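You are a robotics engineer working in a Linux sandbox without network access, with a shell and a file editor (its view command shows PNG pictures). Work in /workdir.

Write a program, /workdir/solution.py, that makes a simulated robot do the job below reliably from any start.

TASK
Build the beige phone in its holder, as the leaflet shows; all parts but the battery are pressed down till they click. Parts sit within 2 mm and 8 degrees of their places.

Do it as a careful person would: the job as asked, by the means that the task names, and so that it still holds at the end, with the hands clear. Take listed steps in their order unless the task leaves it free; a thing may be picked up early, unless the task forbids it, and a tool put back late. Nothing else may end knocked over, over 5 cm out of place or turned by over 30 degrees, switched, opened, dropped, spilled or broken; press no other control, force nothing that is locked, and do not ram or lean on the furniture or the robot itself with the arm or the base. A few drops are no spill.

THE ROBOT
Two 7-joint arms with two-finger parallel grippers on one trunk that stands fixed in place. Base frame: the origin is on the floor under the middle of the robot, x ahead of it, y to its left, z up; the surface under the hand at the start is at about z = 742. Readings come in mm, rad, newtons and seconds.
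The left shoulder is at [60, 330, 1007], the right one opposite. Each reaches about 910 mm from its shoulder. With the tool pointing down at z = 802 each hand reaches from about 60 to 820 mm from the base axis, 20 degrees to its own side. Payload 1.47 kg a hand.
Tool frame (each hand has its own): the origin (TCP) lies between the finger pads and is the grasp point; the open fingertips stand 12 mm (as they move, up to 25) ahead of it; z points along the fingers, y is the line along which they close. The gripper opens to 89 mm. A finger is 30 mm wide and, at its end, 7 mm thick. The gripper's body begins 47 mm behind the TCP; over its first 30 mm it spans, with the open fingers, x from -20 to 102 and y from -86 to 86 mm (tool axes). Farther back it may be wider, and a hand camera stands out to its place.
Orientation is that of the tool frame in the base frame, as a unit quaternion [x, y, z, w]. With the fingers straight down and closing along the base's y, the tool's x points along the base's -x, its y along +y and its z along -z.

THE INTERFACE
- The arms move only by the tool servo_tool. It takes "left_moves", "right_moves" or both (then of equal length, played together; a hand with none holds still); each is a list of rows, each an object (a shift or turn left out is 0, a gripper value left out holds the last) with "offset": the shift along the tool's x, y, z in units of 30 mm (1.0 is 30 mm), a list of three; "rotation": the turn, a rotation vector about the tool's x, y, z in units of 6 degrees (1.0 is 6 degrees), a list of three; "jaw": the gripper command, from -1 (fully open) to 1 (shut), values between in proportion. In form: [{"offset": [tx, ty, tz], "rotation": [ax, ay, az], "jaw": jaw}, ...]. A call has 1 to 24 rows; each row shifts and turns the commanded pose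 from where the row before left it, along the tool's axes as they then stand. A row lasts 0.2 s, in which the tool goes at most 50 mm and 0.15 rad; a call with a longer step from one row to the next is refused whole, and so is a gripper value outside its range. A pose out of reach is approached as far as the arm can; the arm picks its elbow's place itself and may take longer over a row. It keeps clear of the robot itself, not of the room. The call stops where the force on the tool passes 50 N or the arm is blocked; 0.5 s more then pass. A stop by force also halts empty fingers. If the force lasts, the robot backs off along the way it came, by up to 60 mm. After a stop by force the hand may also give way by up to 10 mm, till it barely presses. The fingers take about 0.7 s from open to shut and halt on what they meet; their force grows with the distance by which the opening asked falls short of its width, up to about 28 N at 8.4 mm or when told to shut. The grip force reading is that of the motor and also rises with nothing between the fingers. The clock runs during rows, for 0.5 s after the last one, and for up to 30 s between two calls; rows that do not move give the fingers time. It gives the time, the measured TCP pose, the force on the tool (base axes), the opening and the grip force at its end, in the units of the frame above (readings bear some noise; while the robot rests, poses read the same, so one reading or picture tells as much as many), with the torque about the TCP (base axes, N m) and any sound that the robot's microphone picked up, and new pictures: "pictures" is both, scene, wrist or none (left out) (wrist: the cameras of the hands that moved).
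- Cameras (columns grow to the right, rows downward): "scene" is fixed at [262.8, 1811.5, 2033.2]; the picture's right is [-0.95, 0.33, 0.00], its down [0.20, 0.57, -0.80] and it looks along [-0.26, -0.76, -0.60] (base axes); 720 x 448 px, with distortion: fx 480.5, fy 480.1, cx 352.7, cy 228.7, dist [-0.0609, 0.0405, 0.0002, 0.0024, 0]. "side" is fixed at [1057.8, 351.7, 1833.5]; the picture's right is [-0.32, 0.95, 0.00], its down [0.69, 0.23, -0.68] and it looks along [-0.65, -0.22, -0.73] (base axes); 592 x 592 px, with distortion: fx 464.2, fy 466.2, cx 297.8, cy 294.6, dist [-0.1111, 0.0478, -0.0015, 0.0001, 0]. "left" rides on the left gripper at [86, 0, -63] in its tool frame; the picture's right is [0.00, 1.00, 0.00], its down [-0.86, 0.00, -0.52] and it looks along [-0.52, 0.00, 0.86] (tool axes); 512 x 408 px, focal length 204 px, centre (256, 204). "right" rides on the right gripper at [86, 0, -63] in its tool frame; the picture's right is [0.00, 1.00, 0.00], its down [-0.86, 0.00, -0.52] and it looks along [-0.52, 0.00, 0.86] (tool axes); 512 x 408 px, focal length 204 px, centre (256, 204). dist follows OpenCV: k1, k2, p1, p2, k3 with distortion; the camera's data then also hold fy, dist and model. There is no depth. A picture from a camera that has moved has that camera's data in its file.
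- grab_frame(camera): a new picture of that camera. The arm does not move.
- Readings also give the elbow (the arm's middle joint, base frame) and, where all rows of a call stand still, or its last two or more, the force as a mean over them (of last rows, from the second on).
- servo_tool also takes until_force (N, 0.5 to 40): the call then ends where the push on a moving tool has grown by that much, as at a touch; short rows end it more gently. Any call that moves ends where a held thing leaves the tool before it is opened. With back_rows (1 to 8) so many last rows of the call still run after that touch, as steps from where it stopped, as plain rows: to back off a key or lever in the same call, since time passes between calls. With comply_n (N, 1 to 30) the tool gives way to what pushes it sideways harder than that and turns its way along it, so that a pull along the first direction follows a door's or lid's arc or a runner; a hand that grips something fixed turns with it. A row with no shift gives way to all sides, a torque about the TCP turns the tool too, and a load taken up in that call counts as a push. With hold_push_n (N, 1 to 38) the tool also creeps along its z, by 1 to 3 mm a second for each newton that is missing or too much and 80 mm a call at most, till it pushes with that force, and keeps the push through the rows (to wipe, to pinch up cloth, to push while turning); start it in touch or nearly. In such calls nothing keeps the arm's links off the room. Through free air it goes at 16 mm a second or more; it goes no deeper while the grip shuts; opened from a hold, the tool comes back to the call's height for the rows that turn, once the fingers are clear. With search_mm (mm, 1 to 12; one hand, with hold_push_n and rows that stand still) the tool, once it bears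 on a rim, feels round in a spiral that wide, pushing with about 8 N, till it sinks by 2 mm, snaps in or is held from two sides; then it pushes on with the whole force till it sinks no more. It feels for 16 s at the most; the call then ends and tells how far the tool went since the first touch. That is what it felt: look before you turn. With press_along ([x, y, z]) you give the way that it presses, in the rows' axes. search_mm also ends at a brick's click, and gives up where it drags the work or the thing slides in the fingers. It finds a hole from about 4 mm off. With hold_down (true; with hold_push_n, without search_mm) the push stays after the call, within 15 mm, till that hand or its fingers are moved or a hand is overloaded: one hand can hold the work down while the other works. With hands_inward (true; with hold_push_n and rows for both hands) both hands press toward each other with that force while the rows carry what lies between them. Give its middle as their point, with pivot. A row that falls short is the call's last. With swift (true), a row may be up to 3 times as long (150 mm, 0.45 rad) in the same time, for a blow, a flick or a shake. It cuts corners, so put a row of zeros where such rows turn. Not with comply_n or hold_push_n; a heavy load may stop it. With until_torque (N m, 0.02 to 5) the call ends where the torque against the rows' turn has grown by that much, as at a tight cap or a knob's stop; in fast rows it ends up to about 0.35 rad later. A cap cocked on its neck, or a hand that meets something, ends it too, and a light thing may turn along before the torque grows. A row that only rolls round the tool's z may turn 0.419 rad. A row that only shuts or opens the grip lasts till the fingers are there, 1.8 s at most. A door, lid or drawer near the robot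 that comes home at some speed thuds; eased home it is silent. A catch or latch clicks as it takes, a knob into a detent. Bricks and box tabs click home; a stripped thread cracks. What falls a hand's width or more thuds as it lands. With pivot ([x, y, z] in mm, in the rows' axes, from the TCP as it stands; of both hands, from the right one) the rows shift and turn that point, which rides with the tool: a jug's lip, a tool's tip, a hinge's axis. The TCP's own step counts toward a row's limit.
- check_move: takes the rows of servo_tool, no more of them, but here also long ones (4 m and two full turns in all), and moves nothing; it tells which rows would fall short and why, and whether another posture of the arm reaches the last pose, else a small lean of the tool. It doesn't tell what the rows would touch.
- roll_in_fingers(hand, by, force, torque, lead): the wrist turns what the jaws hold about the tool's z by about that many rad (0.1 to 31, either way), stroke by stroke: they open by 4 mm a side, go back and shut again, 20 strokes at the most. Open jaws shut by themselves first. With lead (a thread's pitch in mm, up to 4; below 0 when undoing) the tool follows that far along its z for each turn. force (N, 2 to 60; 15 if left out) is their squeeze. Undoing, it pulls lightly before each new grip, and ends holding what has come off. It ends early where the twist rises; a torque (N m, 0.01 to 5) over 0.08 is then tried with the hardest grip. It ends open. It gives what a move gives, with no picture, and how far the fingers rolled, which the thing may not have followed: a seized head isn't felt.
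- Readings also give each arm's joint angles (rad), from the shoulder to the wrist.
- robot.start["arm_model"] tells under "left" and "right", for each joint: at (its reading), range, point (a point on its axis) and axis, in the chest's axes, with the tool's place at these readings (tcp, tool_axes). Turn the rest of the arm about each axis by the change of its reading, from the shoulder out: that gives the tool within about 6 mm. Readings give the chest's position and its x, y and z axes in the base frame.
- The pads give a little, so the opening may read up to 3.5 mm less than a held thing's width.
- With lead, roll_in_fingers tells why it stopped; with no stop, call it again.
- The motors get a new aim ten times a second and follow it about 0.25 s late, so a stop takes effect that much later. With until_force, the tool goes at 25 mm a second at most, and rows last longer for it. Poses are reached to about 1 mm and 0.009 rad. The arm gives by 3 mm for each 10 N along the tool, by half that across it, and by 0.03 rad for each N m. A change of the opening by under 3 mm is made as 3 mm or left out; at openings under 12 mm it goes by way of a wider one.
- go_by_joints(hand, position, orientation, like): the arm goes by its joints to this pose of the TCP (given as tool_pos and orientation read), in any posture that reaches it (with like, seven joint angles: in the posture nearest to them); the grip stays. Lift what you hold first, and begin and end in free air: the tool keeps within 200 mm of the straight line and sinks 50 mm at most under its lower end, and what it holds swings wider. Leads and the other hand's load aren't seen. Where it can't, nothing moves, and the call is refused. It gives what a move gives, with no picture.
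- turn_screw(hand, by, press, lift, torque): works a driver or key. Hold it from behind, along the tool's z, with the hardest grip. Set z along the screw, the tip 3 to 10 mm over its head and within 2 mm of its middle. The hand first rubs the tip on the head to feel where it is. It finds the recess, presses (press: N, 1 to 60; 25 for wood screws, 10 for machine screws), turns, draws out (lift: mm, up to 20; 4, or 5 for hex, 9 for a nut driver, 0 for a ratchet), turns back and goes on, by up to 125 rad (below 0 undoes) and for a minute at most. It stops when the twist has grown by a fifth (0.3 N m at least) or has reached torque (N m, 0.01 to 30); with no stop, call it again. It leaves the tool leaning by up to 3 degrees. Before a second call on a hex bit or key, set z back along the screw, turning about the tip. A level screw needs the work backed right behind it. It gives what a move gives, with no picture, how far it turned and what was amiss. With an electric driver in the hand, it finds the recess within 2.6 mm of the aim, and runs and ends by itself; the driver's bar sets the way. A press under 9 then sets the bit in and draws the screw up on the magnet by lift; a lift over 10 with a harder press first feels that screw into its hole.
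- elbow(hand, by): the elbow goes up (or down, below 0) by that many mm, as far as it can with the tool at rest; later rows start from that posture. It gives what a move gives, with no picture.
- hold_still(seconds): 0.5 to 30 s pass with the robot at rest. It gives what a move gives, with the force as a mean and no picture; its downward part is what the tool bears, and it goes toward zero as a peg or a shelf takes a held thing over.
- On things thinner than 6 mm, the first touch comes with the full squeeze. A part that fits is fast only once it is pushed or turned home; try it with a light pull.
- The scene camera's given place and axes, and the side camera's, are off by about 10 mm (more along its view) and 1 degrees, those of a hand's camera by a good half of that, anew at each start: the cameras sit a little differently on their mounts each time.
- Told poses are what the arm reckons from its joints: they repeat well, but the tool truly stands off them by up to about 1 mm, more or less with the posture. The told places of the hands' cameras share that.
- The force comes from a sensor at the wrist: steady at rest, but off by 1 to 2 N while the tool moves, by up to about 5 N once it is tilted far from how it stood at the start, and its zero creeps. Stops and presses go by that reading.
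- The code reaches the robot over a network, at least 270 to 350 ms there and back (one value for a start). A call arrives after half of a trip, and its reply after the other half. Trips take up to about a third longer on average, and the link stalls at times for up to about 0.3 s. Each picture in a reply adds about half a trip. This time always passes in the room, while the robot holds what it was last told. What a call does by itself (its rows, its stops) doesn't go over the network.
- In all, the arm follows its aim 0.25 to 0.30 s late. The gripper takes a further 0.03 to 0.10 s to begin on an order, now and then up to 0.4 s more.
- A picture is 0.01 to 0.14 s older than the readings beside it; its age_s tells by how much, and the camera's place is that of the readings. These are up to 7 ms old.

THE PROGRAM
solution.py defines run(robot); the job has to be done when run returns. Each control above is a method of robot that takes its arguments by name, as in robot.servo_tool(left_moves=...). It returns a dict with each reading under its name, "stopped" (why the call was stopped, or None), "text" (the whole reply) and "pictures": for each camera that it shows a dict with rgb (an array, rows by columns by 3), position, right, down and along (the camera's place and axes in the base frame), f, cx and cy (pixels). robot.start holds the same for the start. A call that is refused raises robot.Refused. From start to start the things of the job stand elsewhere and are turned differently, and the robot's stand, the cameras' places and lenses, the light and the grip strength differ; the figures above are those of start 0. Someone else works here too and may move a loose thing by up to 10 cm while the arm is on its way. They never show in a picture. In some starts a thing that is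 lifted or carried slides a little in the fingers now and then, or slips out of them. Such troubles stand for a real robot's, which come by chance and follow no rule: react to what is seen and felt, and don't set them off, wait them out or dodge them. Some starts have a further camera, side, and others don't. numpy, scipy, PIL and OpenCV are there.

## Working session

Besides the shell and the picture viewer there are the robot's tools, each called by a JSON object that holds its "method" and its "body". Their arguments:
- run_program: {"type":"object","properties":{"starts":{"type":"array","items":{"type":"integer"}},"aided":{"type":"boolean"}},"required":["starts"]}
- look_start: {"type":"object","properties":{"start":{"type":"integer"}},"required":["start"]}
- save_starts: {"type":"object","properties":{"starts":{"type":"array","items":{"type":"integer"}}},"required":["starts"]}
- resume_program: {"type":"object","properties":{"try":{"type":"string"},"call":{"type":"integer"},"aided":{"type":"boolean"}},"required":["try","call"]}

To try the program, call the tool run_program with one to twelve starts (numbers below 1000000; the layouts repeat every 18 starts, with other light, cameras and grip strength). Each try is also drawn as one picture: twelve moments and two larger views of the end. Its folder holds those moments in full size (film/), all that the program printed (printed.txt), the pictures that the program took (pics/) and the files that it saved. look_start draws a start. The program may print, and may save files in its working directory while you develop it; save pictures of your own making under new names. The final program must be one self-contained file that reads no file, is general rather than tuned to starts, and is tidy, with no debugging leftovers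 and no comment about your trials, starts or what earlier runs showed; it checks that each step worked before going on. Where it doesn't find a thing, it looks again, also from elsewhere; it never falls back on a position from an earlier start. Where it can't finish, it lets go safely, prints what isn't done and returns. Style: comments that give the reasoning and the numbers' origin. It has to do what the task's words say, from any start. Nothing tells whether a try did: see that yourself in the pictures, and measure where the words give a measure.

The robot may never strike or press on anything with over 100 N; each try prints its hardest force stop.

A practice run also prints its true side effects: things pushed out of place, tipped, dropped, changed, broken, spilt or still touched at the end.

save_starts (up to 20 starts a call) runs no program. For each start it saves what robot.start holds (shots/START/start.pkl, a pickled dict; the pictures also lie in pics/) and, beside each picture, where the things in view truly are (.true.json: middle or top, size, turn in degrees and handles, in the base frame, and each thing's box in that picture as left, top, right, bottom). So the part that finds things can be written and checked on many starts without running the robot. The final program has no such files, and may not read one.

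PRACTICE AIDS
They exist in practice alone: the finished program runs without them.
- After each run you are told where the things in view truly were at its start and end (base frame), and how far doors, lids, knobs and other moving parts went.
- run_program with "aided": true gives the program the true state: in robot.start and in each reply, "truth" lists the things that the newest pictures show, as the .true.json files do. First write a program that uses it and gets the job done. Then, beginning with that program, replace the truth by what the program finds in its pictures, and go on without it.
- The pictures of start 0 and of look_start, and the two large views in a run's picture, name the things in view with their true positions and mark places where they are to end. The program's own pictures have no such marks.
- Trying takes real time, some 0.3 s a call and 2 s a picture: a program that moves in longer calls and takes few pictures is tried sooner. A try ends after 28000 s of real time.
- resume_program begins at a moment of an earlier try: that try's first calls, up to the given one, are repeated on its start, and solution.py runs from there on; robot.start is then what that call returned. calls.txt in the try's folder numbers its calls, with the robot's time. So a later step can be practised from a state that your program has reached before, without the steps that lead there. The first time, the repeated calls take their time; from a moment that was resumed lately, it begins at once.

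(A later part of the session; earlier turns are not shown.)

```bash
cd /workdir && cat src/g_plan.py
```

```text
# ---------------------------------------------------------------------------------------------
# Planning. Each choice is made by trying many poses of the hand against a map of heights.
# Costs have no unit: 1 is a slight drawback, and 5 a serious one.
# ---------------------------------------------------------------------------------------------
LEAST_LEAN, MOST_LEAN = -30, 66  # beyond these the camera or the wrist meets the table
MOST_DROP = 3.0                  # a part let go this far above its pocket still finds its way in
SURE_BITE = 4.0                  # heights are good to 1 mm, and the pads' last 1.5 mm slide off an edge
NEXT_KIT = [box(-420, -312, -204, -85, 0, 26, 'black'), box(-420, -312, -85, 42, 0, 15, 'black'),
            box(-420, -296, 42, 140, 0, 90, 'black')]  # what lies on the grey mat
GRIP_ROOM, RELEASE_ROOM = 8.0, 5.0  # how much wider than the part the fingers open
SQUEEZE = 5.0                    # closing this far past its width holds with 17 N; the full 28 N shoots thin parts out


def grid_points(*ranges):
    return np.stack(combinations(*ranges), 1)


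BODY = np.concatenate([  # the palm, the camera, the wrist, and all places that the sixth joint may take
    grid_points([-20, 0, 20], np.linspace(-86, 86, 13), [-47]),
    grid_points([50, 75, 102], np.linspace(-40, 40, 5), [-47]), grid_points([115], np.linspace(-40, 40, 5), [-77]),
    *[towards(np.arange(0, 360, 30)) * (45, 60, 0) - back * UP for back in (77, 110, 150, 200)],
    towards(np.arange(0, 360, 20)) * (WRIST_OFFSET + 50) - WRIST_BEHIND_TCP * UP])


def finger_points(narrow, wide):
    """Points on the fingers, at all openings between these two."""
    half = FINGER_HALF_WIDTH
    across = np.linspace(narrow / 2, wide / 2 + FINGER_THICKNESS, 5 + int((wide - narrow) / 16))
    one = np.concatenate([grid_points(np.linspace(-half, half, 11), across, [0]),
                          grid_points([-half, half], across[::2], [-3, -7, -12, -20]),
                          *[grid_points([-half, 0, half], [wide / 2 + thickness], [-back])
                            for back, thickness in ((12, 9), (25, 16), (50, 45))]])
    return np.r_[one, one * (1, -1, 1)] + max(tip_depth(narrow), tip_depth(wide)) * UP


def cheapest(costs, further_costs, batch_size=1000):
    """The index and the value of the least sum. The further costs are dear, and are worked out only as needed."""
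    order = np.argsort(costs)[:np.isfinite(costs).sum()]
    best, least = None, np.inf
    for first in range(0, len(order), batch_size):
        batch = order[first:first + batch_size]
        if costs[batch[0]] >= least:
            break
        sums = costs[batch] + further_costs(batch)
        if sums.min() < least:
            best, least = batch[sums.argmin()], sums.min()
    return best, least


def barred(wrong):
    return np.where(wrong, np.inf, 0.0)


class Room:
    """Where the hand may go among these things. The leaflet's foot is taken to stand at y = `leaflet`."""

    def __init__(self, things, leaflet):
        heights = Heights([*things, (NEXT_KIT, np.eye(4))], BARE_BENCH)
        y = Heights.LOW[1] + Heights.STEP * np.arange(len(heights.map), dtype=np.float32)
        heights.map = np.maximum(heights.map, 1.75 * (y[:, None] - np.float32(leaflet)))  # it leans back by 30 degrees
        self.tight, self.easy, self.wide = (heights.grown(by) for by in (0.5, 2.0, 8.0))

    def body_cost(self, tools):
        gap = self.wide.gaps(tools, BODY)
        return barred(gap < 3) + np.maximum(12 - gap, 0) / 9

    def way(self, arm, goal, opening):
        """Poses that take the hand, and what it holds, up and across to above the goal."""
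        points = np.r_[BODY, finger_points(*sorted((opening, arm.opening)))]
        if arm.load:
            points = np.r_[points, carry(arm.load[1], arm.load[0].fine.points)]
        way = arm.sweep_to(goal)
        for _ in range(3):
            beyond = np.maximum(-arm.spare_reach(way[1:-1]) - 3, 0)
            way[1:-1, :3, 3] -= beyond[:, None] * towards(bearing(arm.flanges(way[1:-1])))
            # It passes 12 mm over what is known, and over any part that may have come to lie in the way.
            gaps = np.minimum(self.wide.gaps(way, points), carry_all(way, points)[..., 2].min(1) - 16)
            needed = way[:, 2, 3] + 12 - gaps
            # Humps only: it never dips between two things that it has to clear.
            humps = np.minimum(np.maximum.accumulate(needed), np.maximum.accumulate(needed[::-1])[::-1])
            way[:, 2, 3] = np.maximum(way[:, 2, 3], cv2.dilate(humps, np.ones(3)).ravel())
        return way

    def view_cost(self, tools, margin=10):
        """Open fingers stay well above what is known, and above any part that may have come to lie there."""
        fingers = finger_points(FULL_OPENING, FULL_OPENING)
        tips = carry_all(tools, fingers)[..., 2].min(1)
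        return barred((self.wide.gaps(tools, np.r_[BODY, fingers]) < margin) | (tips < 22))

    def view_like(self, arm, camera, heading, lean):
        """The pose with the camera as nearly so as the arm can, and its cost."""
        back, up, aside, more, tilt = combinations(range(0, 330, 15), (0, 30, 60), range(-60, 61, 20), (0, 10, 20),
                                                   range(0, 31, 6))
        outward = towards(bearing(camera - arm.shoulder))
        rotations = (Rotation.from_rotvec(np.cross(outward, UP) * tilt[:, None], degrees=True).as_matrix()
                     @ tool_turn(heading + aside, lean + more))
        tools = poses_of(rotations, camera + up[:, None] * UP - back[:, None] * outward - rotations @ arm.mount[:3, 3])
        costs = back / 10 + up / 15 + np.abs(aside) / 15 + more / 8 + tilt / 10 + arm.strain(tools)
        best, cost = cheapest(costs, lambda batch: self.view_cost(tools[batch]))
        return tools[best], cost

    def close_view(self, arm, part, earlier):
        """The best pose for a close look at the part, from another side than the earlier ones, and its cost."""
        middle = carry(part.pose, part.middle)
        heading, lean, behind, height = combinations(range(0, 360, 20), (-24, -12, 0, 15, 30, 45), range(-50, 51, 10),
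                                                     (55, 70, 85, 100, 120, 150, 190))
        lines = towards(heading) * np.tan(np.radians(behind))[:, None] + UP  # from the part to the camera
        rotations, length = tool_turn(heading, lean), height * np.linalg.norm(lines, axis=1)
        tools = poses_of(rotations, middle + lines * height[:, None] - rotations @ arm.mount[:3, 3])
        # The picture runs from 14 degrees ahead of the tool's axis to the palm, 60 degrees behind it.
        spread = np.degrees(np.arctan((0.4 * part.size[:2].max() + 10) / length))
        costs = barred((behind + lean < spread - 14) | (behind + lean > 60 - spread)) + length / 25 + arm.strain(tools)
        costs += np.abs(arm.twist(tools) - arm.twist(arm.tool)) / 120
        if on_plate(middle):  # there its dark sides show best
            costs += np.maximum(40 - np.abs(behind), 0) / 8 + np.abs(towards(heading)[:, 0]) * (abs(middle[1]) < 80)
        else:
            costs += np.maximum(np.abs(behind) - (30 if earlier else 5), 0) / 12
        for shot in earlier:
            other = shot.camera[:3, 3] - middle
            cosine = lines @ other / np.linalg.norm(lines, axis=1) / np.linalg.norm(other)
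            costs += np.maximum(40 - np.degrees(np.arccos(np.clip(cosine, -1, 1))), 0) / 5
        rays = middle + lines[:, None] * np.arange(3, 40, 2)[:, None]
        costs += 2.5 * (self.easy.at(rays) > rays[..., 2]).sum(1)
        best, cost = cheapest(costs, lambda batch: self.view_cost(tools[batch]))
        return tools[best], cost

    def press_pose(self, arm, spot, radius, whim=0.0):
        """The best pose with the shut fingertips on this spot of a top, and its cost. `whim` varies the choice."""
        tilts = [(0, 0)] + [pair for tilt in (2, 4, 6, 9, 14, 20) for pair in ((tilt, 0), (0, tilt), (0, -tilt))]
        heading, tilt, x, y = combinations(range(0, 360, 15), range(len(tilts)), (0, 5, -5, 9, -9, 12, -12, -14),
                                           (0, 2.5, -2.5, 4.5, -4.5, 6, -6))
        lean, roll = np.array(tilts)[tilt].T
        # Tilted fingertips bear beside the spot: with their lower edge, or on the rim of a small top.
        edge = (lean > 0) * (FINGER_HALF_WIDTH + x) + (roll != 0) * (FINGER_THICKNESS - y * np.sign(roll))
        aside = np.minimum(edge, radius)
        costs = ((x / (9 + radius)) ** 4 + (y / (1.5 + radius)) ** 4 + np.abs(x) / 50 + np.abs(y) / 20
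                 + (lean + np.abs(roll)) / 3 + aside / 3 + whim * RANDOM.random(8)[heading // 45])
        rotations, contacts = tool_turn(heading, lean, roll), np.c_[x, y, np.full(len(x), tip_depth(0))]
        tools = poses_of(rotations, spot - np.einsum('hij,hj->hi', rotations, contacts))
        costs += arm.strain(tools) + np.abs(arm.twist(tools) - arm.twist(arm.tool)) / 180
        fingers = finger_points(0, 0)

        def clearance(batch):
            tight, easy, wide = (heights.gaps(tools[batch], fingers) < 0.3
                                 for heights in (self.tight, self.easy, self.wide))
            return barred(tight) + 2 * easy + 0.3 * wide + self.body_cost(tools[batch])

        best, cost = cheapest(costs, clearance)
        return tools[best], cost


class Grips:
    """The ways to take a part as it lies by one pair of faces: poses of the tool in the part's axes, with costs.

    The fingers may come `askew` to the faces by some degrees; as they close, they turn the part to `self.pose`."""

    def __init__(self, part, faces, room, askew=0):
        self.part, self.width, self.room = part, faces.width, room
        centre = pose(None, carry(part.pose, (faces.x, faces.y, 0)))
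        self.pose = centre @ pose(turn('z', askew)) @ inverse(centre) @ part.pose
        self.tools, self.costs, slant = self.along_faces(faces)
        more_room = GRIP_ROOM * slant + (self.width / 200 + 0.6) * abs(askew)
        self.opening = min(self.width + GRIP_ROOM + more_room, FULL_OPENING)
        corners = grid_points([-FINGER_HALF_WIDTH, FINGER_HALF_WIDTH], [-self.width / 2 - 1, self.width / 2 + 1],
                              [tip_depth(self.width)])
        kept = room.tight.gaps(self.pose @ self.tools, corners) > -0.3
        self.tools, self.costs = self.tools[kept], self.costs[kept]
        for failed in (move.grip for move in part.failed_moves):  # only a deeper grip, or one elsewhere, may do better
            apart = carry(failed, corners.mean(0)) - carry_all(self.tools, [corners.mean(0)])[:, 0]
            same_faces = np.abs(self.tools[:, :3, 1] @ failed[:3, 1]) > 0.95
            self.costs += 2.5 * (same_faces & (np.linalg.norm(apart, axis=1) < 25) & (apart @ part.pose[2, :3] < 1))
        self.crowding = np.full(len(self.tools), np.nan)

    def along_faces(self, faces):
        """The tool's poses that bring the pads onto these faces, their costs, and the sine of the faces' slant."""
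        height, tip = faces.top - faces.foot, tip_depth(faces.width)
        spots = grid_points(np.linspace(-0.45, 0.45, 9) * faces.length, [0], np.linspace(-0.42, 0.42, 6) * height)
        middle = pose(turn('z', faces.angle + 90), (faces.x, faces.y, (faces.foot + faces.top) / 2))
        as_they_lie = inverse(self.pose @ middle) @ self.part.pose @ middle
        spots = np.array([carry(as_they_lie, spots + (0, side * faces.width / 2, 0)) for side in (-1, 1)])
        along, depth = combinations(np.arange(-21, 21.1, 1.5), np.arange(-4, 12, 0.5))
        tools, costs, slant = [np.zeros((0, 4, 4))], [np.zeros(0)], abs((self.pose @ middle)[2, 1])
        for heading, pitch in zip(*combinations((0, 180), range(0, 360, 3))):
            rotation = tool_turn(heading, pitch)
            world = (self.pose @ middle)[:3, :3] @ rotation
            _, lean, roll = tool_angles(world)
            # Rolled by more than 38 degrees, the palm meets the mat. Steep leans need only every other pitch.
            if world[2, 2] > 0 or slant > 0.62 or not LEAST_LEAN <= lean <= MOST_LEAN or (abs(lean) > 16 and pitch % 6):
                continue
            # The share of the faces that lies well inside the pads, against what a sure grip needs.
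            x, _, z = np.moveaxis(spots @ rotation, -1, 0)
            beside, ahead = FINGER_HALF_WIDTH - np.abs(x + along[:, None, None]), depth[:, None, None] - z
            cover = np.clip(np.minimum(beside, ahead) / 1.5, 0, 1).mean(2).min(1) * faces.length * height
            cover *= 6 if lean > 50 and self.part.needs_toppling(self.pose) else 1  # the pads' corners have to do
            cover = np.clip(cover / (min(faces.length, 12) * min(height, 3)), 0.1, 1)
            bite = np.minimum(2 * beside, ahead).max(2).min(1) + 0.08 * height
            # Reaching far past the faces' lower edge gains nothing.
            down = -world[2]
            lowest = (x * down[0] + z * down[2]).max()
            past = FINGER_HALF_WIDTH * abs(down[0]) - along * down[0] + depth * down[2] - lowest
            kept = (cover > 0.2) & (bite > 1.7) & (past < 5)
            tools.append(middle @ poses_of(rotation, -np.c_[along, 0 * along, tip - depth][kept] @ rotation.T))
            costs.append((2 / cover - 2 + (np.maximum(SURE_BITE - bite, 0) / 1.2) ** 2 + np.maximum(past - 3, 0) / 5
                          + np.abs(along) / 40 + abs(lean) / 40 + abs(roll) / 20 + faces.cost)[kept])
        return np.concatenate(tools), np.concatenate(costs), slant

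    def pick_costs(self, indices):
        """What the things round the part add to the costs of these grips."""
        new = np.unique(indices[np.isnan(self.crowding[indices])])
        tools, fingers = self.pose @ self.tools[new], finger_points(self.width, self.opening)
        if len(new):
            self.crowding[new] = (barred(self.room.tight.gaps(tools, fingers) < -0.3) + self.room.body_cost(tools)
                                  + 2 * (self.room.easy.gaps(tools, fingers) < -0.3))
        return self.crowding[indices]


# A way to move a part: the tool's pose in the part's axes, and the part's first and last pose. A shove has no width.
Move = namedtuple('Move', 'cost arm width opening grip start goal to_place', defaults=[None] * 7)
NO_MOVE = Move(np.inf)


def move_to_place(grips, arm, room):
    """The best way for this arm to take the part straight to its place with one of these grips."""
    part = grips.part
    goals = part.rest @ poses_of(turn('z', np.arange(0, 360, max(part.period, 30))), np.zeros(3))
    which, goal = combinations(np.arange(len(grips.tools)), np.arange(len(goals)))
    tools = goals[goal] @ grips.tools[which]
    lean = tool_angles(tools)[1]
    costs = ((grips.costs + arm.strain(grips.pose @ grips.tools))[which] + arm.strain(tools) + np.abs(lean) / 30
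             + barred(tools[:, 2, 2] > 0) + part.reversal_costs(goals)[goal])
    fingers = finger_points(grips.width, grips.width + RELEASE_ROOM)

    def drop(heights, batch):
        return np.maximum(-heights.gaps(tools[batch], fingers), 0)

    def clearance(batch):
        tight = drop(room.tight, batch)
        return (grips.pick_costs(which[batch]) + barred(tight > MOST_DROP) + 0.3 * tight
                + 0.3 * np.minimum(drop(room.easy, batch), 5) + room.body_cost(tools[batch]))

    best, cost = cheapest(costs, clearance)
    if best is None:
        return NO_MOVE
    return Move(cost, arm, grips.width, grips.opening, grips.tools[which[best]], grips.pose,
                shifted(goals[goal[best]], drop(room.tight, [best]) * UP), True)


def move_to_mat(grips, arm, spots, upper):
    """The best way for this arm to lay the part on the mat with this axis of it up.

    To topple a flat part, the hand takes it leaning far one way, and stands it on end leaning far the other way."""
    part, room = grips.part, spots.room
    topple = part.needs_toppling(part.pose) and upper @ part.pose[2, :3] < 0
    which, least = combinations(np.arange(len(grips.tools)), range(LEAST_LEAN, -55, -3) if topple else [LEAST_LEAN])
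    ups = upper @ grips.tools[which, :3, :3]
    if not len(ups) or abs(ups[0, 1]) > 0.3:
        return NO_MOVE
    wanted = np.degrees(np.arctan2(ups[:, 0], -ups[:, 2]))
    lean = np.clip(wanted, least, MOST_LEAN)
    # Let go aslant, a part falls onto its foot from up to 50 degrees off, but stays on a side only short of tipping.
    # A flat one falls the right way from up to 80 degrees.
    tipping = 49 if upper[2] else np.degrees(np.arctan(part.size[2] / part.size[:2].min()))
    short = np.maximum(np.abs(wanted - lean) - 55, 0) / 21 if topple else np.abs(wanted - lean) / (0.65 * tipping)
    which, wanted, lean, short = (values[short < 1.2] for values in (which, wanted, lean, short))
    hands = poses_of(tool_turn(0, lean), np.zeros(3))
    held = hands @ np.linalg.inv(grips.tools[which])
    lowest, body = (carry_all(*pair)[..., 2].min(1) for pair in ((held, part.rough.hull), (hands, BODY)))
    tips = -FINGER_HALF_WIDTH * np.abs(np.sin(np.radians(lean))) - tip_depth(grips.width) * np.cos(np.radians(lean))
    drop = np.maximum(lowest - np.minimum(tips, body - 8), 0)
    costs = ((grips.costs + arm.strain(grips.pose @ grips.tools))[which] + barred(drop > 4)
             + 4 * short ** 2 + drop ** 2 / 4)
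    x, y, heading = combinations(range(-230, 231, 15), range(-185, 126, 15), range(0, 360, 20))
    places, fingers = poses_of(turn('z', heading), np.c_[x, y, 0 * x]), finger_points(grips.width, grips.opening)
    for _ in range(6):
        best, cost = cheapest(costs, lambda batch: grips.pick_costs(which[batch]))
        if best is None:
            break
        grip = grips.tools[which[best]]
        lying = shifted(held[best], (drop[best] - lowest[best]) * UP - carry(held[best], part.middle) * (1, 1, 0))
        goals = ends = places @ lying
        if topple:  # its middle falls forward by most of its height
            flat = tool_turn(0, wanted[best]) @ grip[:3, :3].T
            ends = places @ pose(flat, (0.8 * lying[2, 3] * np.sign(lean[best] - wanted[best]), 0, 0))
        tools = goals @ grip
        spot, more = cheapest(
            arm.strain(tools) + distance(ends, part.pose) / 300 + spots.of_use(ends),
            lambda batch: spots.of_ground(ends[batch]) + room.body_cost(tools[batch])
            + (barred(room.easy.gaps(tools[batch], fingers) < -0.5) if part.small else 0))
        if spot is not None:
            return Move(cost + more, arm, grips.width, grips.opening, grip, grips.pose, goals[spot], False)
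        costs[np.abs(lean - lean[best]) < 4] = np.inf
    return NO_MOVE


def shove(part, arm, spots, room):
    """The best way for this arm to push the part to a good spot with the shut fingertips."""
    body, fingers = carry(part.pose, part.fine.points), finger_points(0, 0)
    middle, top, lengths = body.mean(0), body[:, 2].max(), np.arange(0, 76, 3)
    # A large part that stands on its side is pushed high up, the way that topples it onto its foot.
    topple = not part.small and tilt_of(part.pose) > 60
    quarter, tilt, height, offset = combinations(
        range(0, 360, 90), (0, 15, 30, 45), top - np.arange(3, min(top, 20) + 1.1),
        np.array([0, -0.25, 0.25]) * part.size[:2].min())
    best = NO_MOVE
    for way in range(0, 360, 15):
        axes = turn('z', way)  # ahead, aside, up
        path = poses_of(part.pose[:3, :3], part.pose[:3, 3] + lengths[:, None] * axes[:, 0])
        gaps = room.tight.gaps(path, part.rough.hull)
        ends = barred(np.minimum.accumulate(gaps) < min(gaps[0], 0) - 1.2) + lengths / 30
        if topple:
            ends += barred((lengths < 15) | (axes[:, 0] @ part.pose[:3, 2] > -0.8))
        else:
            at_mats_edge = (np.abs(path[:, :2, 3] + (0, 25)) > (235, 165)).any(1)
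            ends += spots.of_use(path) + np.minimum(spots.of_ground(path), 10) + 5 * at_mats_edge
        end = ends.argmin()
        if ends[end] >= best.cost:
            continue
        # The fingertips trail, and start 4 mm behind whatever of the part is high enough to meet them.
        rotations = turn('y', tilt) @ tool_turn(quarter)
        tips, points = fingers @ rotations.transpose(0, 2, 1), (body - middle * (1, 1, 0)) @ axes
        lift = height - tips[..., 2].min(1)
        front = np.where(tips[..., 2] + lift[:, None] < top, tips[..., 0], -np.inf).max(1)
        abreast = np.abs(points[:, 1] - offset[:, None]) < tips[..., 1].max(1, keepdims=True)
        rear = np.where(abreast & (points[:, 2] > height[:, None] - 1), points[:, 0], 99).min(1)
        bite = np.where(abreast & (points[:, 0] < rear[:, None] + 6), points[:, 2], 0).max(1) - height
        starts = poses_of(axes @ rotations, np.c_[rear - 4 - front, offset, lift] @ axes.T + middle * (1, 1, 0))
        strokes = np.linspace(0, lengths[end] + 4, 3 + end // 2)[:, None] * axes[:, 0]
        costs = (ends[end] + barred(bite < 1.5) + np.abs(np.minimum(bite, 9) - (4.5 if topple else 9)) / 3 + tilt / 20
                 + 1.5 * (offset != 0) + 0.5 * (quarter % 180 == 0)
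                 + np.maximum(arm.strain(starts), arm.strain(shifted(starts, strokes[-1]))))
        index, cost = cheapest(costs, lambda batch: np.max(
            [barred(room.easy.gaps(tools, fingers) < 0.7) + room.body_cost(tools)
             for tools in (shifted(starts[batch], stroke) for stroke in strokes)], 0), 20)
        if cost < best.cost:
            goal = shifted(part.pose, strokes[-1])
            best = Move(cost, arm, None, 0, inverse(part.pose) @ starts[index], part.pose, goal, False)
    return best


class Spots:
    """Judges places on the mat to leave a part, if need be well away from something."""

    def __init__(self, part, arms, room, others, away_from=None):
        self.part, self.arms, self.room, self.away_from = part, arms, room, away_from
        # Other parts are drawn raised, so that they can be told from the pads.
        self.ground = Heights([(prisms, shifted(place, 20 * UP)) for prisms, place in others], BARE_BENCH).grown(6)
        reach = [arm.spare_reach(pose(tool_turn(0), part.rest[:3, 3])) for arm in arms]
        self.fitters = [arm for arm, spare in zip(arms, reach) if spare >= min(max(reach), 10)]
        margin = 16 if part.small else 4  # room for the fingers when it is taken up again
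        self.footprint = grid_points(*[np.linspace(-1, 1, int(size / 8) + 5) * (size / 2 + margin)
                                       for size in part.size[:2]], [0])

    def righting_grips(self, goals):
        """For a part that has to be toppled, or is small and on its side, the tool's pose that starts on that."""
        if self.part.needs_toppling(goals[0]):  # it is taken from the end where its faces to grip are
            faces = max(self.part.grips, key=lambda each: each.underneath)
            ahead = goals[:, :3, :3] @ towards(faces.angle + (90 if faces.y <= 0 else -90))
            return poses_of(tool_turn(bearing(ahead), 63), goals[:, :3, 3] * (1, 1, 0) - 30 * ahead + 25 * UP)
        if self.part.small and not self.part.upper_side(goals[0])[2]:
            return poses_of(tool_turn(bearing(goals[:, :3, 2]), -15), goals[:, :3, 3] + 25 * UP)

    def of_use(self, goals):
        """The next step should be easy: righting it, or taking it to its place."""
        tools = self.righting_grips(goals)
        if tools is None:
            spare = np.max([arm.spare_reach(poses_of(tool_turn(0), goals[:, :3, 3])) for arm in self.fitters], 0)
            costs = np.maximum(40 - spare, 0) / 15 + np.abs(self.part.spin(goals)) / 120
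            costs += self.part.reversal_costs(goals)
        else:
            costs = np.min([np.minimum(arm.strain(tools), 8) for arm in self.arms], 0)
        if self.away_from:
            wanted = 20 if self.away_from is self.part else (self.away_from.size.max() + self.part.size.max()) / 2 + 25
            costs += np.maximum(wanted - distance(goals, self.away_from.pose), 0)
        return costs

    def of_ground(self, goals):
        """Bare mat is best; a large part may also lie on pads."""
        flat = poses_of(turn('z', bearing(goals[:, :3, 0])), goals[:, :3, :3] @ self.part.middle + goals[:, :3, 3])
        under, tools = self.ground.at(carry_all(flat, self.footprint)), self.righting_grips(goals)
        return (barred((under.max(1) > 7.5) | (under.min(1) < 0)) + 4 * (under > 1).mean(1)
                + (under.max(1) > 1) * (5 if self.part.small else 1)
                + (0 if tools is None else self.room.body_cost(tools)))
```

```bash
cd /workdir && cat src/e_zparts.py src/f_search.py
```

```text
# ---------------------------------------------------------------------------------------------
# The parts, in the leaflet's order
# ---------------------------------------------------------------------------------------------
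POCKET_FLOOR = RIM - 1.5
CLICK_TRAVEL = 1.5  # a part lies this far above its seat till it is pressed home

# Two opposite faces to grip: the direction across them, their middle, how far apart and how long they are,
# the heights of their lower and upper edges, how much worse they are to grip than flat faces at the middle,
# and whether the fingers get at them only while the part lies on its top.
Faces = namedtuple('Faces', 'angle x y width length foot top cost underneath', defaults=[0.0, False])
# A round patch on a part's top, the axis about which the part could be taken for turned, and the least contrast.
Mark = namedtuple('Mark', 'x y radius axis least')
Find = namedtuple('Find', 'pose score')
NOT_FOUND = Find(None, -np.inf)


def sides(width, length, top):
    return [Faces(0, 0, 0, width, min(length, 24), 0, top), Faces(90, 0, 0, length, min(width, 24), 0, top)]


def all_round(y, diameter, foot, top, cost):
    return [Faces(angle, 0, y, diameter, 3, foot, top, cost) for angle in range(0, 180, 30)]


class Part:
    """`period` is the least turn that leaves it the same, and `press` the spot on its top to press on."""

    def __init__(self, name, place, period, grips, press, mark=None):
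        self.name, self.period, self.grips, self.prisms = name, period, grips, SHAPES[name]
        self.seat, self.press, self.mark = pose(position=place), press, mark
        self.rest = shifted(self.seat, UP * (CLICK_TRAVEL if press else 0))
        self.pose, self.fitted = None, False
        self.steps = self.detours = self.presses = self.misses = 0
        self.trust = 0.0        # what it adds to the score that there is other reason to expect it at its pose
        self.failed_moves = []  # those in which the fingers did not get hold of it
        self.size = np.ptp(np.concatenate([prism.corners for prism in self.prisms]), axis=0)
        self.area, self.small = self.size[:2].prod(), self.size[:2].max() < 20
        self.middle = np.array([0, 0, 0.6 * self.size[2]])
        self.rough, self.fine, self.finest = (Sketch(self.prisms, count) for count in (50, 200, 700))
        tops = self.fine.shown[-1] & (self.fine.normals[:, 2] > 0)
        share = np.bincount(self.fine.paints[tops], self.fine.areas[tops], len(PAINTS)) / self.fine.areas[tops].sum()
        self.paints = np.flatnonzero(share > 0.08)
        self.hollow = self.fine.areas[self.fine.points[:, 2] < 0.1].sum() < self.area / 2
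        # The ways that it may lie. Only small parts are thick enough to stay on a side or on their top.
        step = 30 if self.small else 15 if self.size[:2].max() < 60 else 9
        faces = [turn('x', 180), turn('x', 90)] + [turn('y', 90)] * (period > 90)
        faces += [turn('x', -90), turn('y', -90)] * (period > 180)
        self.lies = np.concatenate([turn('z', np.arange(0, period, step))]
                                   + [turn('z', np.arange(0, 360, 30)) @ face for face in faces if self.small])

    def upper_side(self, place):
        """The part's own axis that points up the most."""
        return np.eye(3)[np.abs(place[2, :3]).argmax()] * np.sign(place[2, :3])

    def needs_toppling(self, place):
        """A flat part on its top cannot be turned back by way of a side, as a small one can."""
        return not self.small and place[2, 2] < -0.7

    def laid_flat(self, place):
        """The pose turned about the part's middle onto the face that it most nearly lies on."""
        rotation = place[:3, :3] @ Rotation.align_vectors([place[2, :3]], [self.upper_side(place)])[0].as_matrix()
        return pose(rotation, carry(place, self.middle) - rotation @ self.middle)

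    def spin(self, place):
        """How far it is turned from the way that it goes in."""
        return wrap(bearing(place[..., :3, 0]), self.period)

    def reversal_costs(self, goals):
        """A part that looks the same from both ends is best kept the way round that it was laid out."""
        return 3.0 * (self.period == 180) * (goals[:, 0, 0] * self.pose[0, 0] < 0)

    def lies_in_place(self):
        """A part that is pressed can still be slid a little; the battery has to lie within 2 mm by itself."""
        offset = np.linalg.norm(self.pose[:2, 3] - self.seat[:2, 3])
        return (offset < (3.0 if self.press else 1.4) and abs(self.spin(self.pose)) < (9 if self.press else 2)
                and tilt_of(self.pose) < (20 if self.press else 4))

    def gap_to(self, other, places=None):
        """How close the two parts come, as they lie or at these two poses."""
        own, others = places or (self.pose, other.pose)
        return np.linalg.norm(carry(others, other.fine.points)[:, None] - carry(own, self.rough.hull), axis=-1).min()

    def apart(self, a, b):
        """Roughly how far the part's rim moves from one pose to the other."""
        relative = a[:3, :3].T @ b[:3, :3]
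        angle = np.radians(np.hypot(self.spin(relative), tilt_of(relative)))
        return np.linalg.norm(carry(a, self.middle) - carry(b, self.middle)) + angle * self.size[:2].max() / 2


def leaflet():
    """The places are measured on the frame. The boards are gripped on their chips, the flex cable on its pad."""
    return [
        Part('port board', (1.5, -63, POCKET_FLOOR), 360, [Faces(0, 0, -5.3, 24, 7.4, 0, 4)], (0, -3, 4)),
        Part('main board', (9, 46, POCKET_FLOOR), 360, [Faces(0, 0, 5.7, 44, 19.6, 0, 4)], (0, 1, 4)),
        Part('front camera', (-5.5, 69.5, POCKET_FLOOR), 90, sides(8, 8, 4.5), (0, 0, 5.5), Mark(0, 0, 1.9, 'x', 0.08)),
        Part('earpiece', (14.5, 69.5, POCKET_FLOOR), 180, sides(16, 8, 5), (0, 0, 5)),
        Part('wide camera', (-24, 44.5, POCKET_FLOOR), 90, sides(11, 11, 5), (0, 0, 6)),
        Part('main camera', (-24, 65, POCKET_FLOOR), 90, sides(14, 14, 6), (0, 0, 7)),
        Part('speaker box', (23.2, -61.5, POCKET_FLOOR), 360, sides(14, 17, 5), (0, 0, 5)),
        Part('headphone socket', (-17, -65, POCKET_FLOOR), 360, sides(7, 14, 5), (0, 0, 5)),
        Part('vibration motor', (-27.9, -59.5, POCKET_FLOOR), 1, all_round(0, 9, 0, 4, 0.5), (0, 0, 4.5),
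             Mark(0, 0, 2.7, 'x', 0.3)),
        Part('battery', (-0.5, -11, POCKET_FLOOR), 360, sides(58, 76, 6), None, Mark(17.5, 28.5, 4.5, 'z', 0.1)),
        Part('flex cable', (3.6, -10.9, RIM), 180,
             [Faces(0, 0, 0, 14, 24, 2.5, 4.5), *[Faces(0, 0, y, 13, 5.5, 0, 4, 4.0) for y in (-47.75, 47.75)]],
             (0, 0, 6)),
        Part('lower cover', (0, -62.4, 24), 360,
             [Faces(0, 0, 0, 52, 20, 5, 6), Faces(90, 0, -11.5, 1, 24, 0, 5, underneath=True)], (0, 0, 6)),
        Part('upper cover', (8.8, 52.3, 24), 360, [Faces(0, 0, 0, 48, 24, 0, 6), Faces(90, 0, 0, 45, 24, 5, 6)],
             (0, 0, 6)),
        Part('back shell', (-0.4, 0.2, POCKET_FLOOR), 360,
             [Faces(0, 0, 0, 72, 24, 0, 8.5), *all_round(-7.8, 37.5, 13, 18.5, 1.5)], (0, 0, 18.5)),
        Part('camera window', (-23, 54.9, 32.5), 180, sides(19, 38, 2.6), (0, 0, 2.6))]


SURE_SCORE = 1.5  # parts score 4 to 8 on the mat, and about 2 on the frame or the holder; bare ground scores under 1


class Search:
    """Looks for one part in some views, given what else lies on the bench."""
    AREA = (-288, -235), (285, MAT_BOUNDS[3])  # the mat and a few cm beside it, short of the next kit
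    LEVEL = np.array([1, 1, 0.3, 0, 0, 1])  # which of x, y, z and the turns about them a climb may change
    FREE = np.ones(6)
    # The lowest that a part may lie: the frame without its overhang, and with the battery's pocket.
    FLOOR = Heights([(GROUND + [box(-29, 29, *along, 20, top, 'frame') for along, top in (
        ((-73, -50), RIM), ((-50, 28), POCKET_FLOOR), ((28, 73), RIM))], np.eye(4))]).grown(-1)
    LEANS = Rotation.from_rotvec([towards(way) * tilt for way in range(0, 360, 30) for tilt in (15, 30, 45)],
                                 degrees=True).as_matrix()

    def __init__(self, part, views, things):
        self.part, self.views = part, views
        self.heights = Heights(things, BARE_BENCH).grown(1)
        self.coarse = max(1.5, part.size[:2].min() / 8)
        for view in views:
            view.expect(things)

    def settled(self, poses, sketch):
        """The poses raised out of the bench, or lowered till they lie on something."""
        least, most = (-heights.gaps(poses, sketch.hull) for heights in (self.FLOOR, self.heights))
        return shifted(poses, np.clip(0, least - 0.3, most + 0.3)[:, None] * UP)

    def shares(self, poses, count):
        """How much each view counts for each pose: the `count` nearest that have it in sight."""
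        middles = poses[:, :3, :3] @ self.part.middle + poses[:, :3, 3]
        ring = self.part.size[:2].mean() / 2 * towards(np.arange(0, 360, 72)) + 3 * UP
        shares = []
        for view in self.views:
            in_sight = view.project(inverse(view.camera) @ poses_of(np.eye(3), middles), ring)[1].mean(1)
            line = view.camera[:3, 3] - middles
            shares.append(in_sight ** 3 * 1e4 * line[:, 2] / np.linalg.norm(line, axis=1) ** 3)
        shares = np.array(shares)
        shares *= shares >= np.sort(shares, 0)[-min(count, len(shares))]
        return shares / (shares.sum(0) + 0.01)

    def raw_scores(self, poses, shares, sketch):
        total = np.zeros(len(poses))
        for view, share in zip(self.views, shares):
            for chunk in np.array_split(np.flatnonzero(share > 0), 1 + np.count_nonzero(share) // 2000):
                if len(chunk):
                    total[chunk] += share[chunk] * view.score(sketch, poses[chunk])
        return total

    def scores(self, poses, shares, sketch):
        """The scores for each mm2 of the part's outline, so that they mean much the same for all parts."""
        total = self.raw_scores(poses, shares, sketch)
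        middles = poses[:, :3, :3] @ self.part.middle + poses[:, :3, 3]
        # On the holder's plate, what would score as well a little further along is only the holder's own edges.
        on = on_plate(middles) & self.part.small
        along = np.eye(3)[(np.abs(middles[on, 1]) < 80).astype(int)] * (self.part.size.max() + 3)
        beside = [self.raw_scores(shifted(poses[on], way * along), shares[:, on], sketch) for way in (-1, 1)]
        total[on] -= np.maximum(np.mean(beside, 0), 0)
        total[on] *= 0.5 + 0.5 * np.abs(poses[on, 2, 2])  # those edges look most like a part on its side
        return total / self.part.area

    def climb(self, poses, sketch, freedom, first, last, rounds, tries=16):
        """Improves each pose by random steps that shrink from `first` to `last` mm. The best comes first."""
        poses = self.settled(np.array(poses), sketch)
        shares = self.shares(poses, 3)
        scores, index = self.scores(poses, shares, sketch), np.arange(len(poses))
        levers = np.r_[1, 1, 1, 2 / np.array([self.part.size[1], self.part.size[0], self.part.size[:2].max()])]
        for step in np.geomspace(first, last, rounds):
            count = len(poses) * tries
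            steps = RANDOM.normal(size=(count, 6)) * step * freedom * levers * (RANDOM.random((count, 6)) < 0.6)
            tried = np.repeat(poses, tries, 0)
            tilts = Rotation.from_rotvec(steps[:, 3:] * (1, 1, 0)).as_matrix()
            turned = Rotation.from_rotvec(steps[:, 3:] * UP).as_matrix() @ tried[:, :3, :3] @ tilts
            tried[:, :3, 3] += steps[:, :3] + (tried[:, :3, :3] - turned) @ self.part.middle
            tried[:, :3, :3] = turned
            tried = self.settled(tried, sketch)
            gained = self.scores(tried, np.repeat(shares, tries, 1), sketch).reshape(-1, tries)
            better = gained.max(1) > scores
            poses[better] = tried[index * tries + gained.argmax(1)][better]
            scores = np.maximum(scores, gained.max(1))
        order = np.argsort(-scores)
        return poses[order], scores[order]

    def heed(self, view, pixels, points):
        """How much these pixels of a view, which show these points, count in choosing where to look."""
        return 1.0

    def spots(self, low, high):
        """The points between these bounds round which the views show most of the part's paints, unexplained."""
        step, width = 2.0, self.part.size[:2].min()
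        grid = np.concatenate(np.meshgrid(*map(np.arange, low, high, (step, step)), [0.0]), -1)
        grid[..., 2] = self.heights.at(grid) + 3
        gains, weights = np.zeros((2, *grid.shape[:2]), np.float32)
        for view in self.views:
            pixels, free = view.project(inverse(view.camera)[None], grid.reshape(-1, 3))
            weight = free.reshape(gains.shape) * (150 / np.linalg.norm(grid - view.camera[:3, 3], axis=-1)) ** 6
            used = weight > 0.03
            pixels = pixels[0, used.ravel()]
            seen = sample(view.behind, pixels)
            own = np.max([paint_fit(seen[:, :3], paint) for paint in self.part.paints], 0)
            edge = view.edges_at(pixels)[:, ::2].sum(1) * sample(view.plain, pixels)
            murk = sample(view.murk, pixels)
            gain = np.maximum(own - seen[:, 3], 0) * (1 - murk) + 8 * edge * ((own > 0) | (murk > 0))
            gains[used] += weight[used] * gain * self.heed(view, pixels, grid[used])
            weights[used] += weight[used]
        gains /= weights + 0.01
        # What is much longer than the part is not the part.
        line = np.ones((1, int(self.part.size.max() / step + 7) | 1))
        gains -= np.maximum(*(cv2.morphologyEx(gains, cv2.MORPH_OPEN, each) for each in (line, line.T)))
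        # Taking off the wider surroundings, and sharpening the peaks, keeps large things from crowding the part out.
        patch = cv2.GaussianBlur(gains, (0, 0), width / step / 4) - 0.7 * cv2.GaussianBlur(gains, (0, 0), width / step)
        patch = 2 * patch - cv2.dilate(patch, np.ones((int(width / step) | 1,) * 2))
        stride = max(1, round(width / step / 5))
        patch, grid = patch[::stride, ::stride].ravel(), grid[::stride, ::stride].reshape(-1, 3)
        best = np.argsort(-patch)[:300]
        return grid[best[patch[best] > 0.2]]

    def guesses(self, spots, turns):
        return poses_of(turns, spots[:, None] - turns @ self.part.middle)

    def best_apart(self, poses, scores, count):
        """The best poses that differ from each other."""
        kept, least = [], self.part.size[:2].min() / 3
        for candidate in poses[np.argsort(-scores)[:40 * count]]:
            if len(kept) < count and all(self.part.apart(candidate, other) > least for other in kept):
                kept.append(candidate)
        return np.array(kept)

    def polish(self, level, leaning):
        """The best of these level and these leaning poses, fitted finely, and its score."""
        part = self.part
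        leaning = self.climb(leaning, part.fine, self.FREE, 1.0, 0.15, 16, 24)[0][0]
        # The free climb often ends level too, and nearer to the truth.
        level, level_scores = self.climb([*level, part.laid_flat(leaning)], part.finest, self.LEVEL, 0.5, 0.1, 10)
        leaning, leaning_scores = self.climb([leaning], part.finest, self.FREE, 0.5, 0.1, 14, 24)
        if leaning_scores[0] > level_scores[0] + 2 * part.size[:2].sum() / part.area:  # by chance it gains less
            return Find(leaning[0], leaning_scores[0])
        return Find(level[0], level_scores[0])

    def near(self, place):
        """The best fit close to this pose."""
        part = self.part
        level = self.climb([part.laid_flat(place)] * 3, part.fine, self.LEVEL, 1.2, 0.15, 12)[0]
        return self.polish(level[:1], [place, level[0]])

    def within(self, low, high):
        """The best fit between these bounds, lying in any way."""
        part, spots = self.part, self.spots(low, high)
        if not len(spots):
            return NOT_FOUND
        poses = self.settled(self.guesses(spots, part.lies), part.rough)
        poses = self.best_apart(poses, self.scores(poses, self.shares(poses, 2), part.rough), 24)
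        poses = self.best_apart(*self.climb(poses, part.rough, self.LEVEL, self.coarse, 0.7, 8), 6)
        level = self.climb(poses, part.fine, self.LEVEL, 0.8, 0.15, 10)[0]
        # A part may also lean on something, any way round.
        poses = np.concatenate([self.guesses(carry(each, [part.middle]), self.LEANS @ each[:3, :3])
                                for each in level[:4]])
        poses = np.r_[level[:2], self.climb(poses, part.rough, self.LEVEL, self.coarse, 1.0, 2, 8)[0][:14]]
        return self.polish(level[:2], self.climb(poses, part.rough, self.FREE, self.coarse, 0.6, 10)[0][:4])

    def anywhere(self):
        """The best fit on the bench. Behind the mat the leaflet's pictures look like parts, so that comes last."""
        find, ((left, _), (right, back)) = self.within(*self.AREA), self.AREA
        if find.score < 2 * SURE_SCORE and back == MAT_BOUNDS[3]:
            behind = self.within((left, back), (right, back + 50))
            find = max(find, behind._replace(score=behind.score / 2), key=lambda each: each.score)
        return find

    def candidates(self):
        """Fits at several places, the likeliest first."""
        best = self.anywhere()
        if best.score > 2 * SURE_SCORE:
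            yield best
        # On a thing of its own colour a part hardly scores, but it still makes a patch that nothing explains.
        finds, places = [best], []
        for spot in self.spots(*self.AREA)[:, :2]:
            if len(places) < 8 and all(np.linalg.norm(spot - place) > 25 for place in places):
                places.append(spot)
                finds.append(self.within(spot - 15, spot + 15))
        yield from sorted((find for find in finds if find.score > SURE_SCORE / 5),
                          key=lambda find: -find.score * (2 + find.pose[2, 2]))  # most parts lie upright

    def mark_contrast(self, place):
        """By how much the part's mark differs in lightness from the ring round it, in the view that shows it best."""
        x, y, radius = self.part.mark[:3]
        ring = towards(np.arange(0, 360, 20))
        points = (x, y, self.part.size[2]) + radius * np.concatenate([share * ring for share in (0.3, 0.6, 1.3, 1.55)])
        contrasts = [0.0]
        for view in self.views:
            camera = inverse(place) @ view.camera
            pixels, free = view.project(inverse(camera)[None], points)
            if camera[2, 3] > 0.5 * np.linalg.norm(camera[:3, 3]) and free.all():
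                inner, outer = sample(view.behind, pixels)[..., 0].reshape(2, -1)
                contrasts.append(abs(inner.mean() - np.median(outer)))
        return max(contrasts)

    def right_way_round(self, find):
        """Parts look much alike turned round or over, and a climb does not get from the one way to the other."""
        part = self.part

        def best_turned(place, axes, *angles):
            turns = turn(axes, *angles).reshape(-1, 3, 3)
            twins = place @ poses_of(turns, part.middle - turns @ part.middle)
            poses, scores = self.climb(twins, part.finest, self.LEVEL, 0.8, 0.1, 14)
            return Find(poses[0], scores[0])

        if abs(find.pose[2, 2]) < 0.7:
            return find
        if part.period == 360:
            find = best_turned(find.pose, 'z', (0, 90, 180, 270))
        if part.misses and not part.small:  # a flat part turns over only in a mishap
            twin = self.near(best_turned(part.laid_flat(find.pose), 'zx', (0, 180), 180).pose)
            self.debug = [round(float(find.score), 2), round(float(twin.score), 2)]  #D
            lead = 1.1 if part.hollow else 0.3  # the shade under a hollow part makes it score as if on its top
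            find = max(find, twin, key=lambda each: each.score + lead * (each.pose[2, 2] > 0))
        if part.mark and not part.needs_toppling(find.pose):
            twin = best_turned(find.pose, part.mark.axis, 180)
            # No mark in sight speaks for the side that would not show one.
            own, other = (self.mark_contrast(each.pose) if each.pose[2, 2] > 0 else part.mark.least
                          for each in (find, twin))
            self.debug = [round(float(own), 2), round(float(other), 2)]  #D
            if other > own and other >= part.mark.least:
                return twin
        return find


class ChangeSearch(Search):
    """Looks only where the bench has changed, which rules out all that merely resembles the part."""
    AREA = (-330, -235), (285, 220)  # as far as a part can be moved

    def heed(self, view, pixels, points):
        return sample(view.changed, pixels) * (points[:, 2] < RIM)  # the phone changes anyway
```

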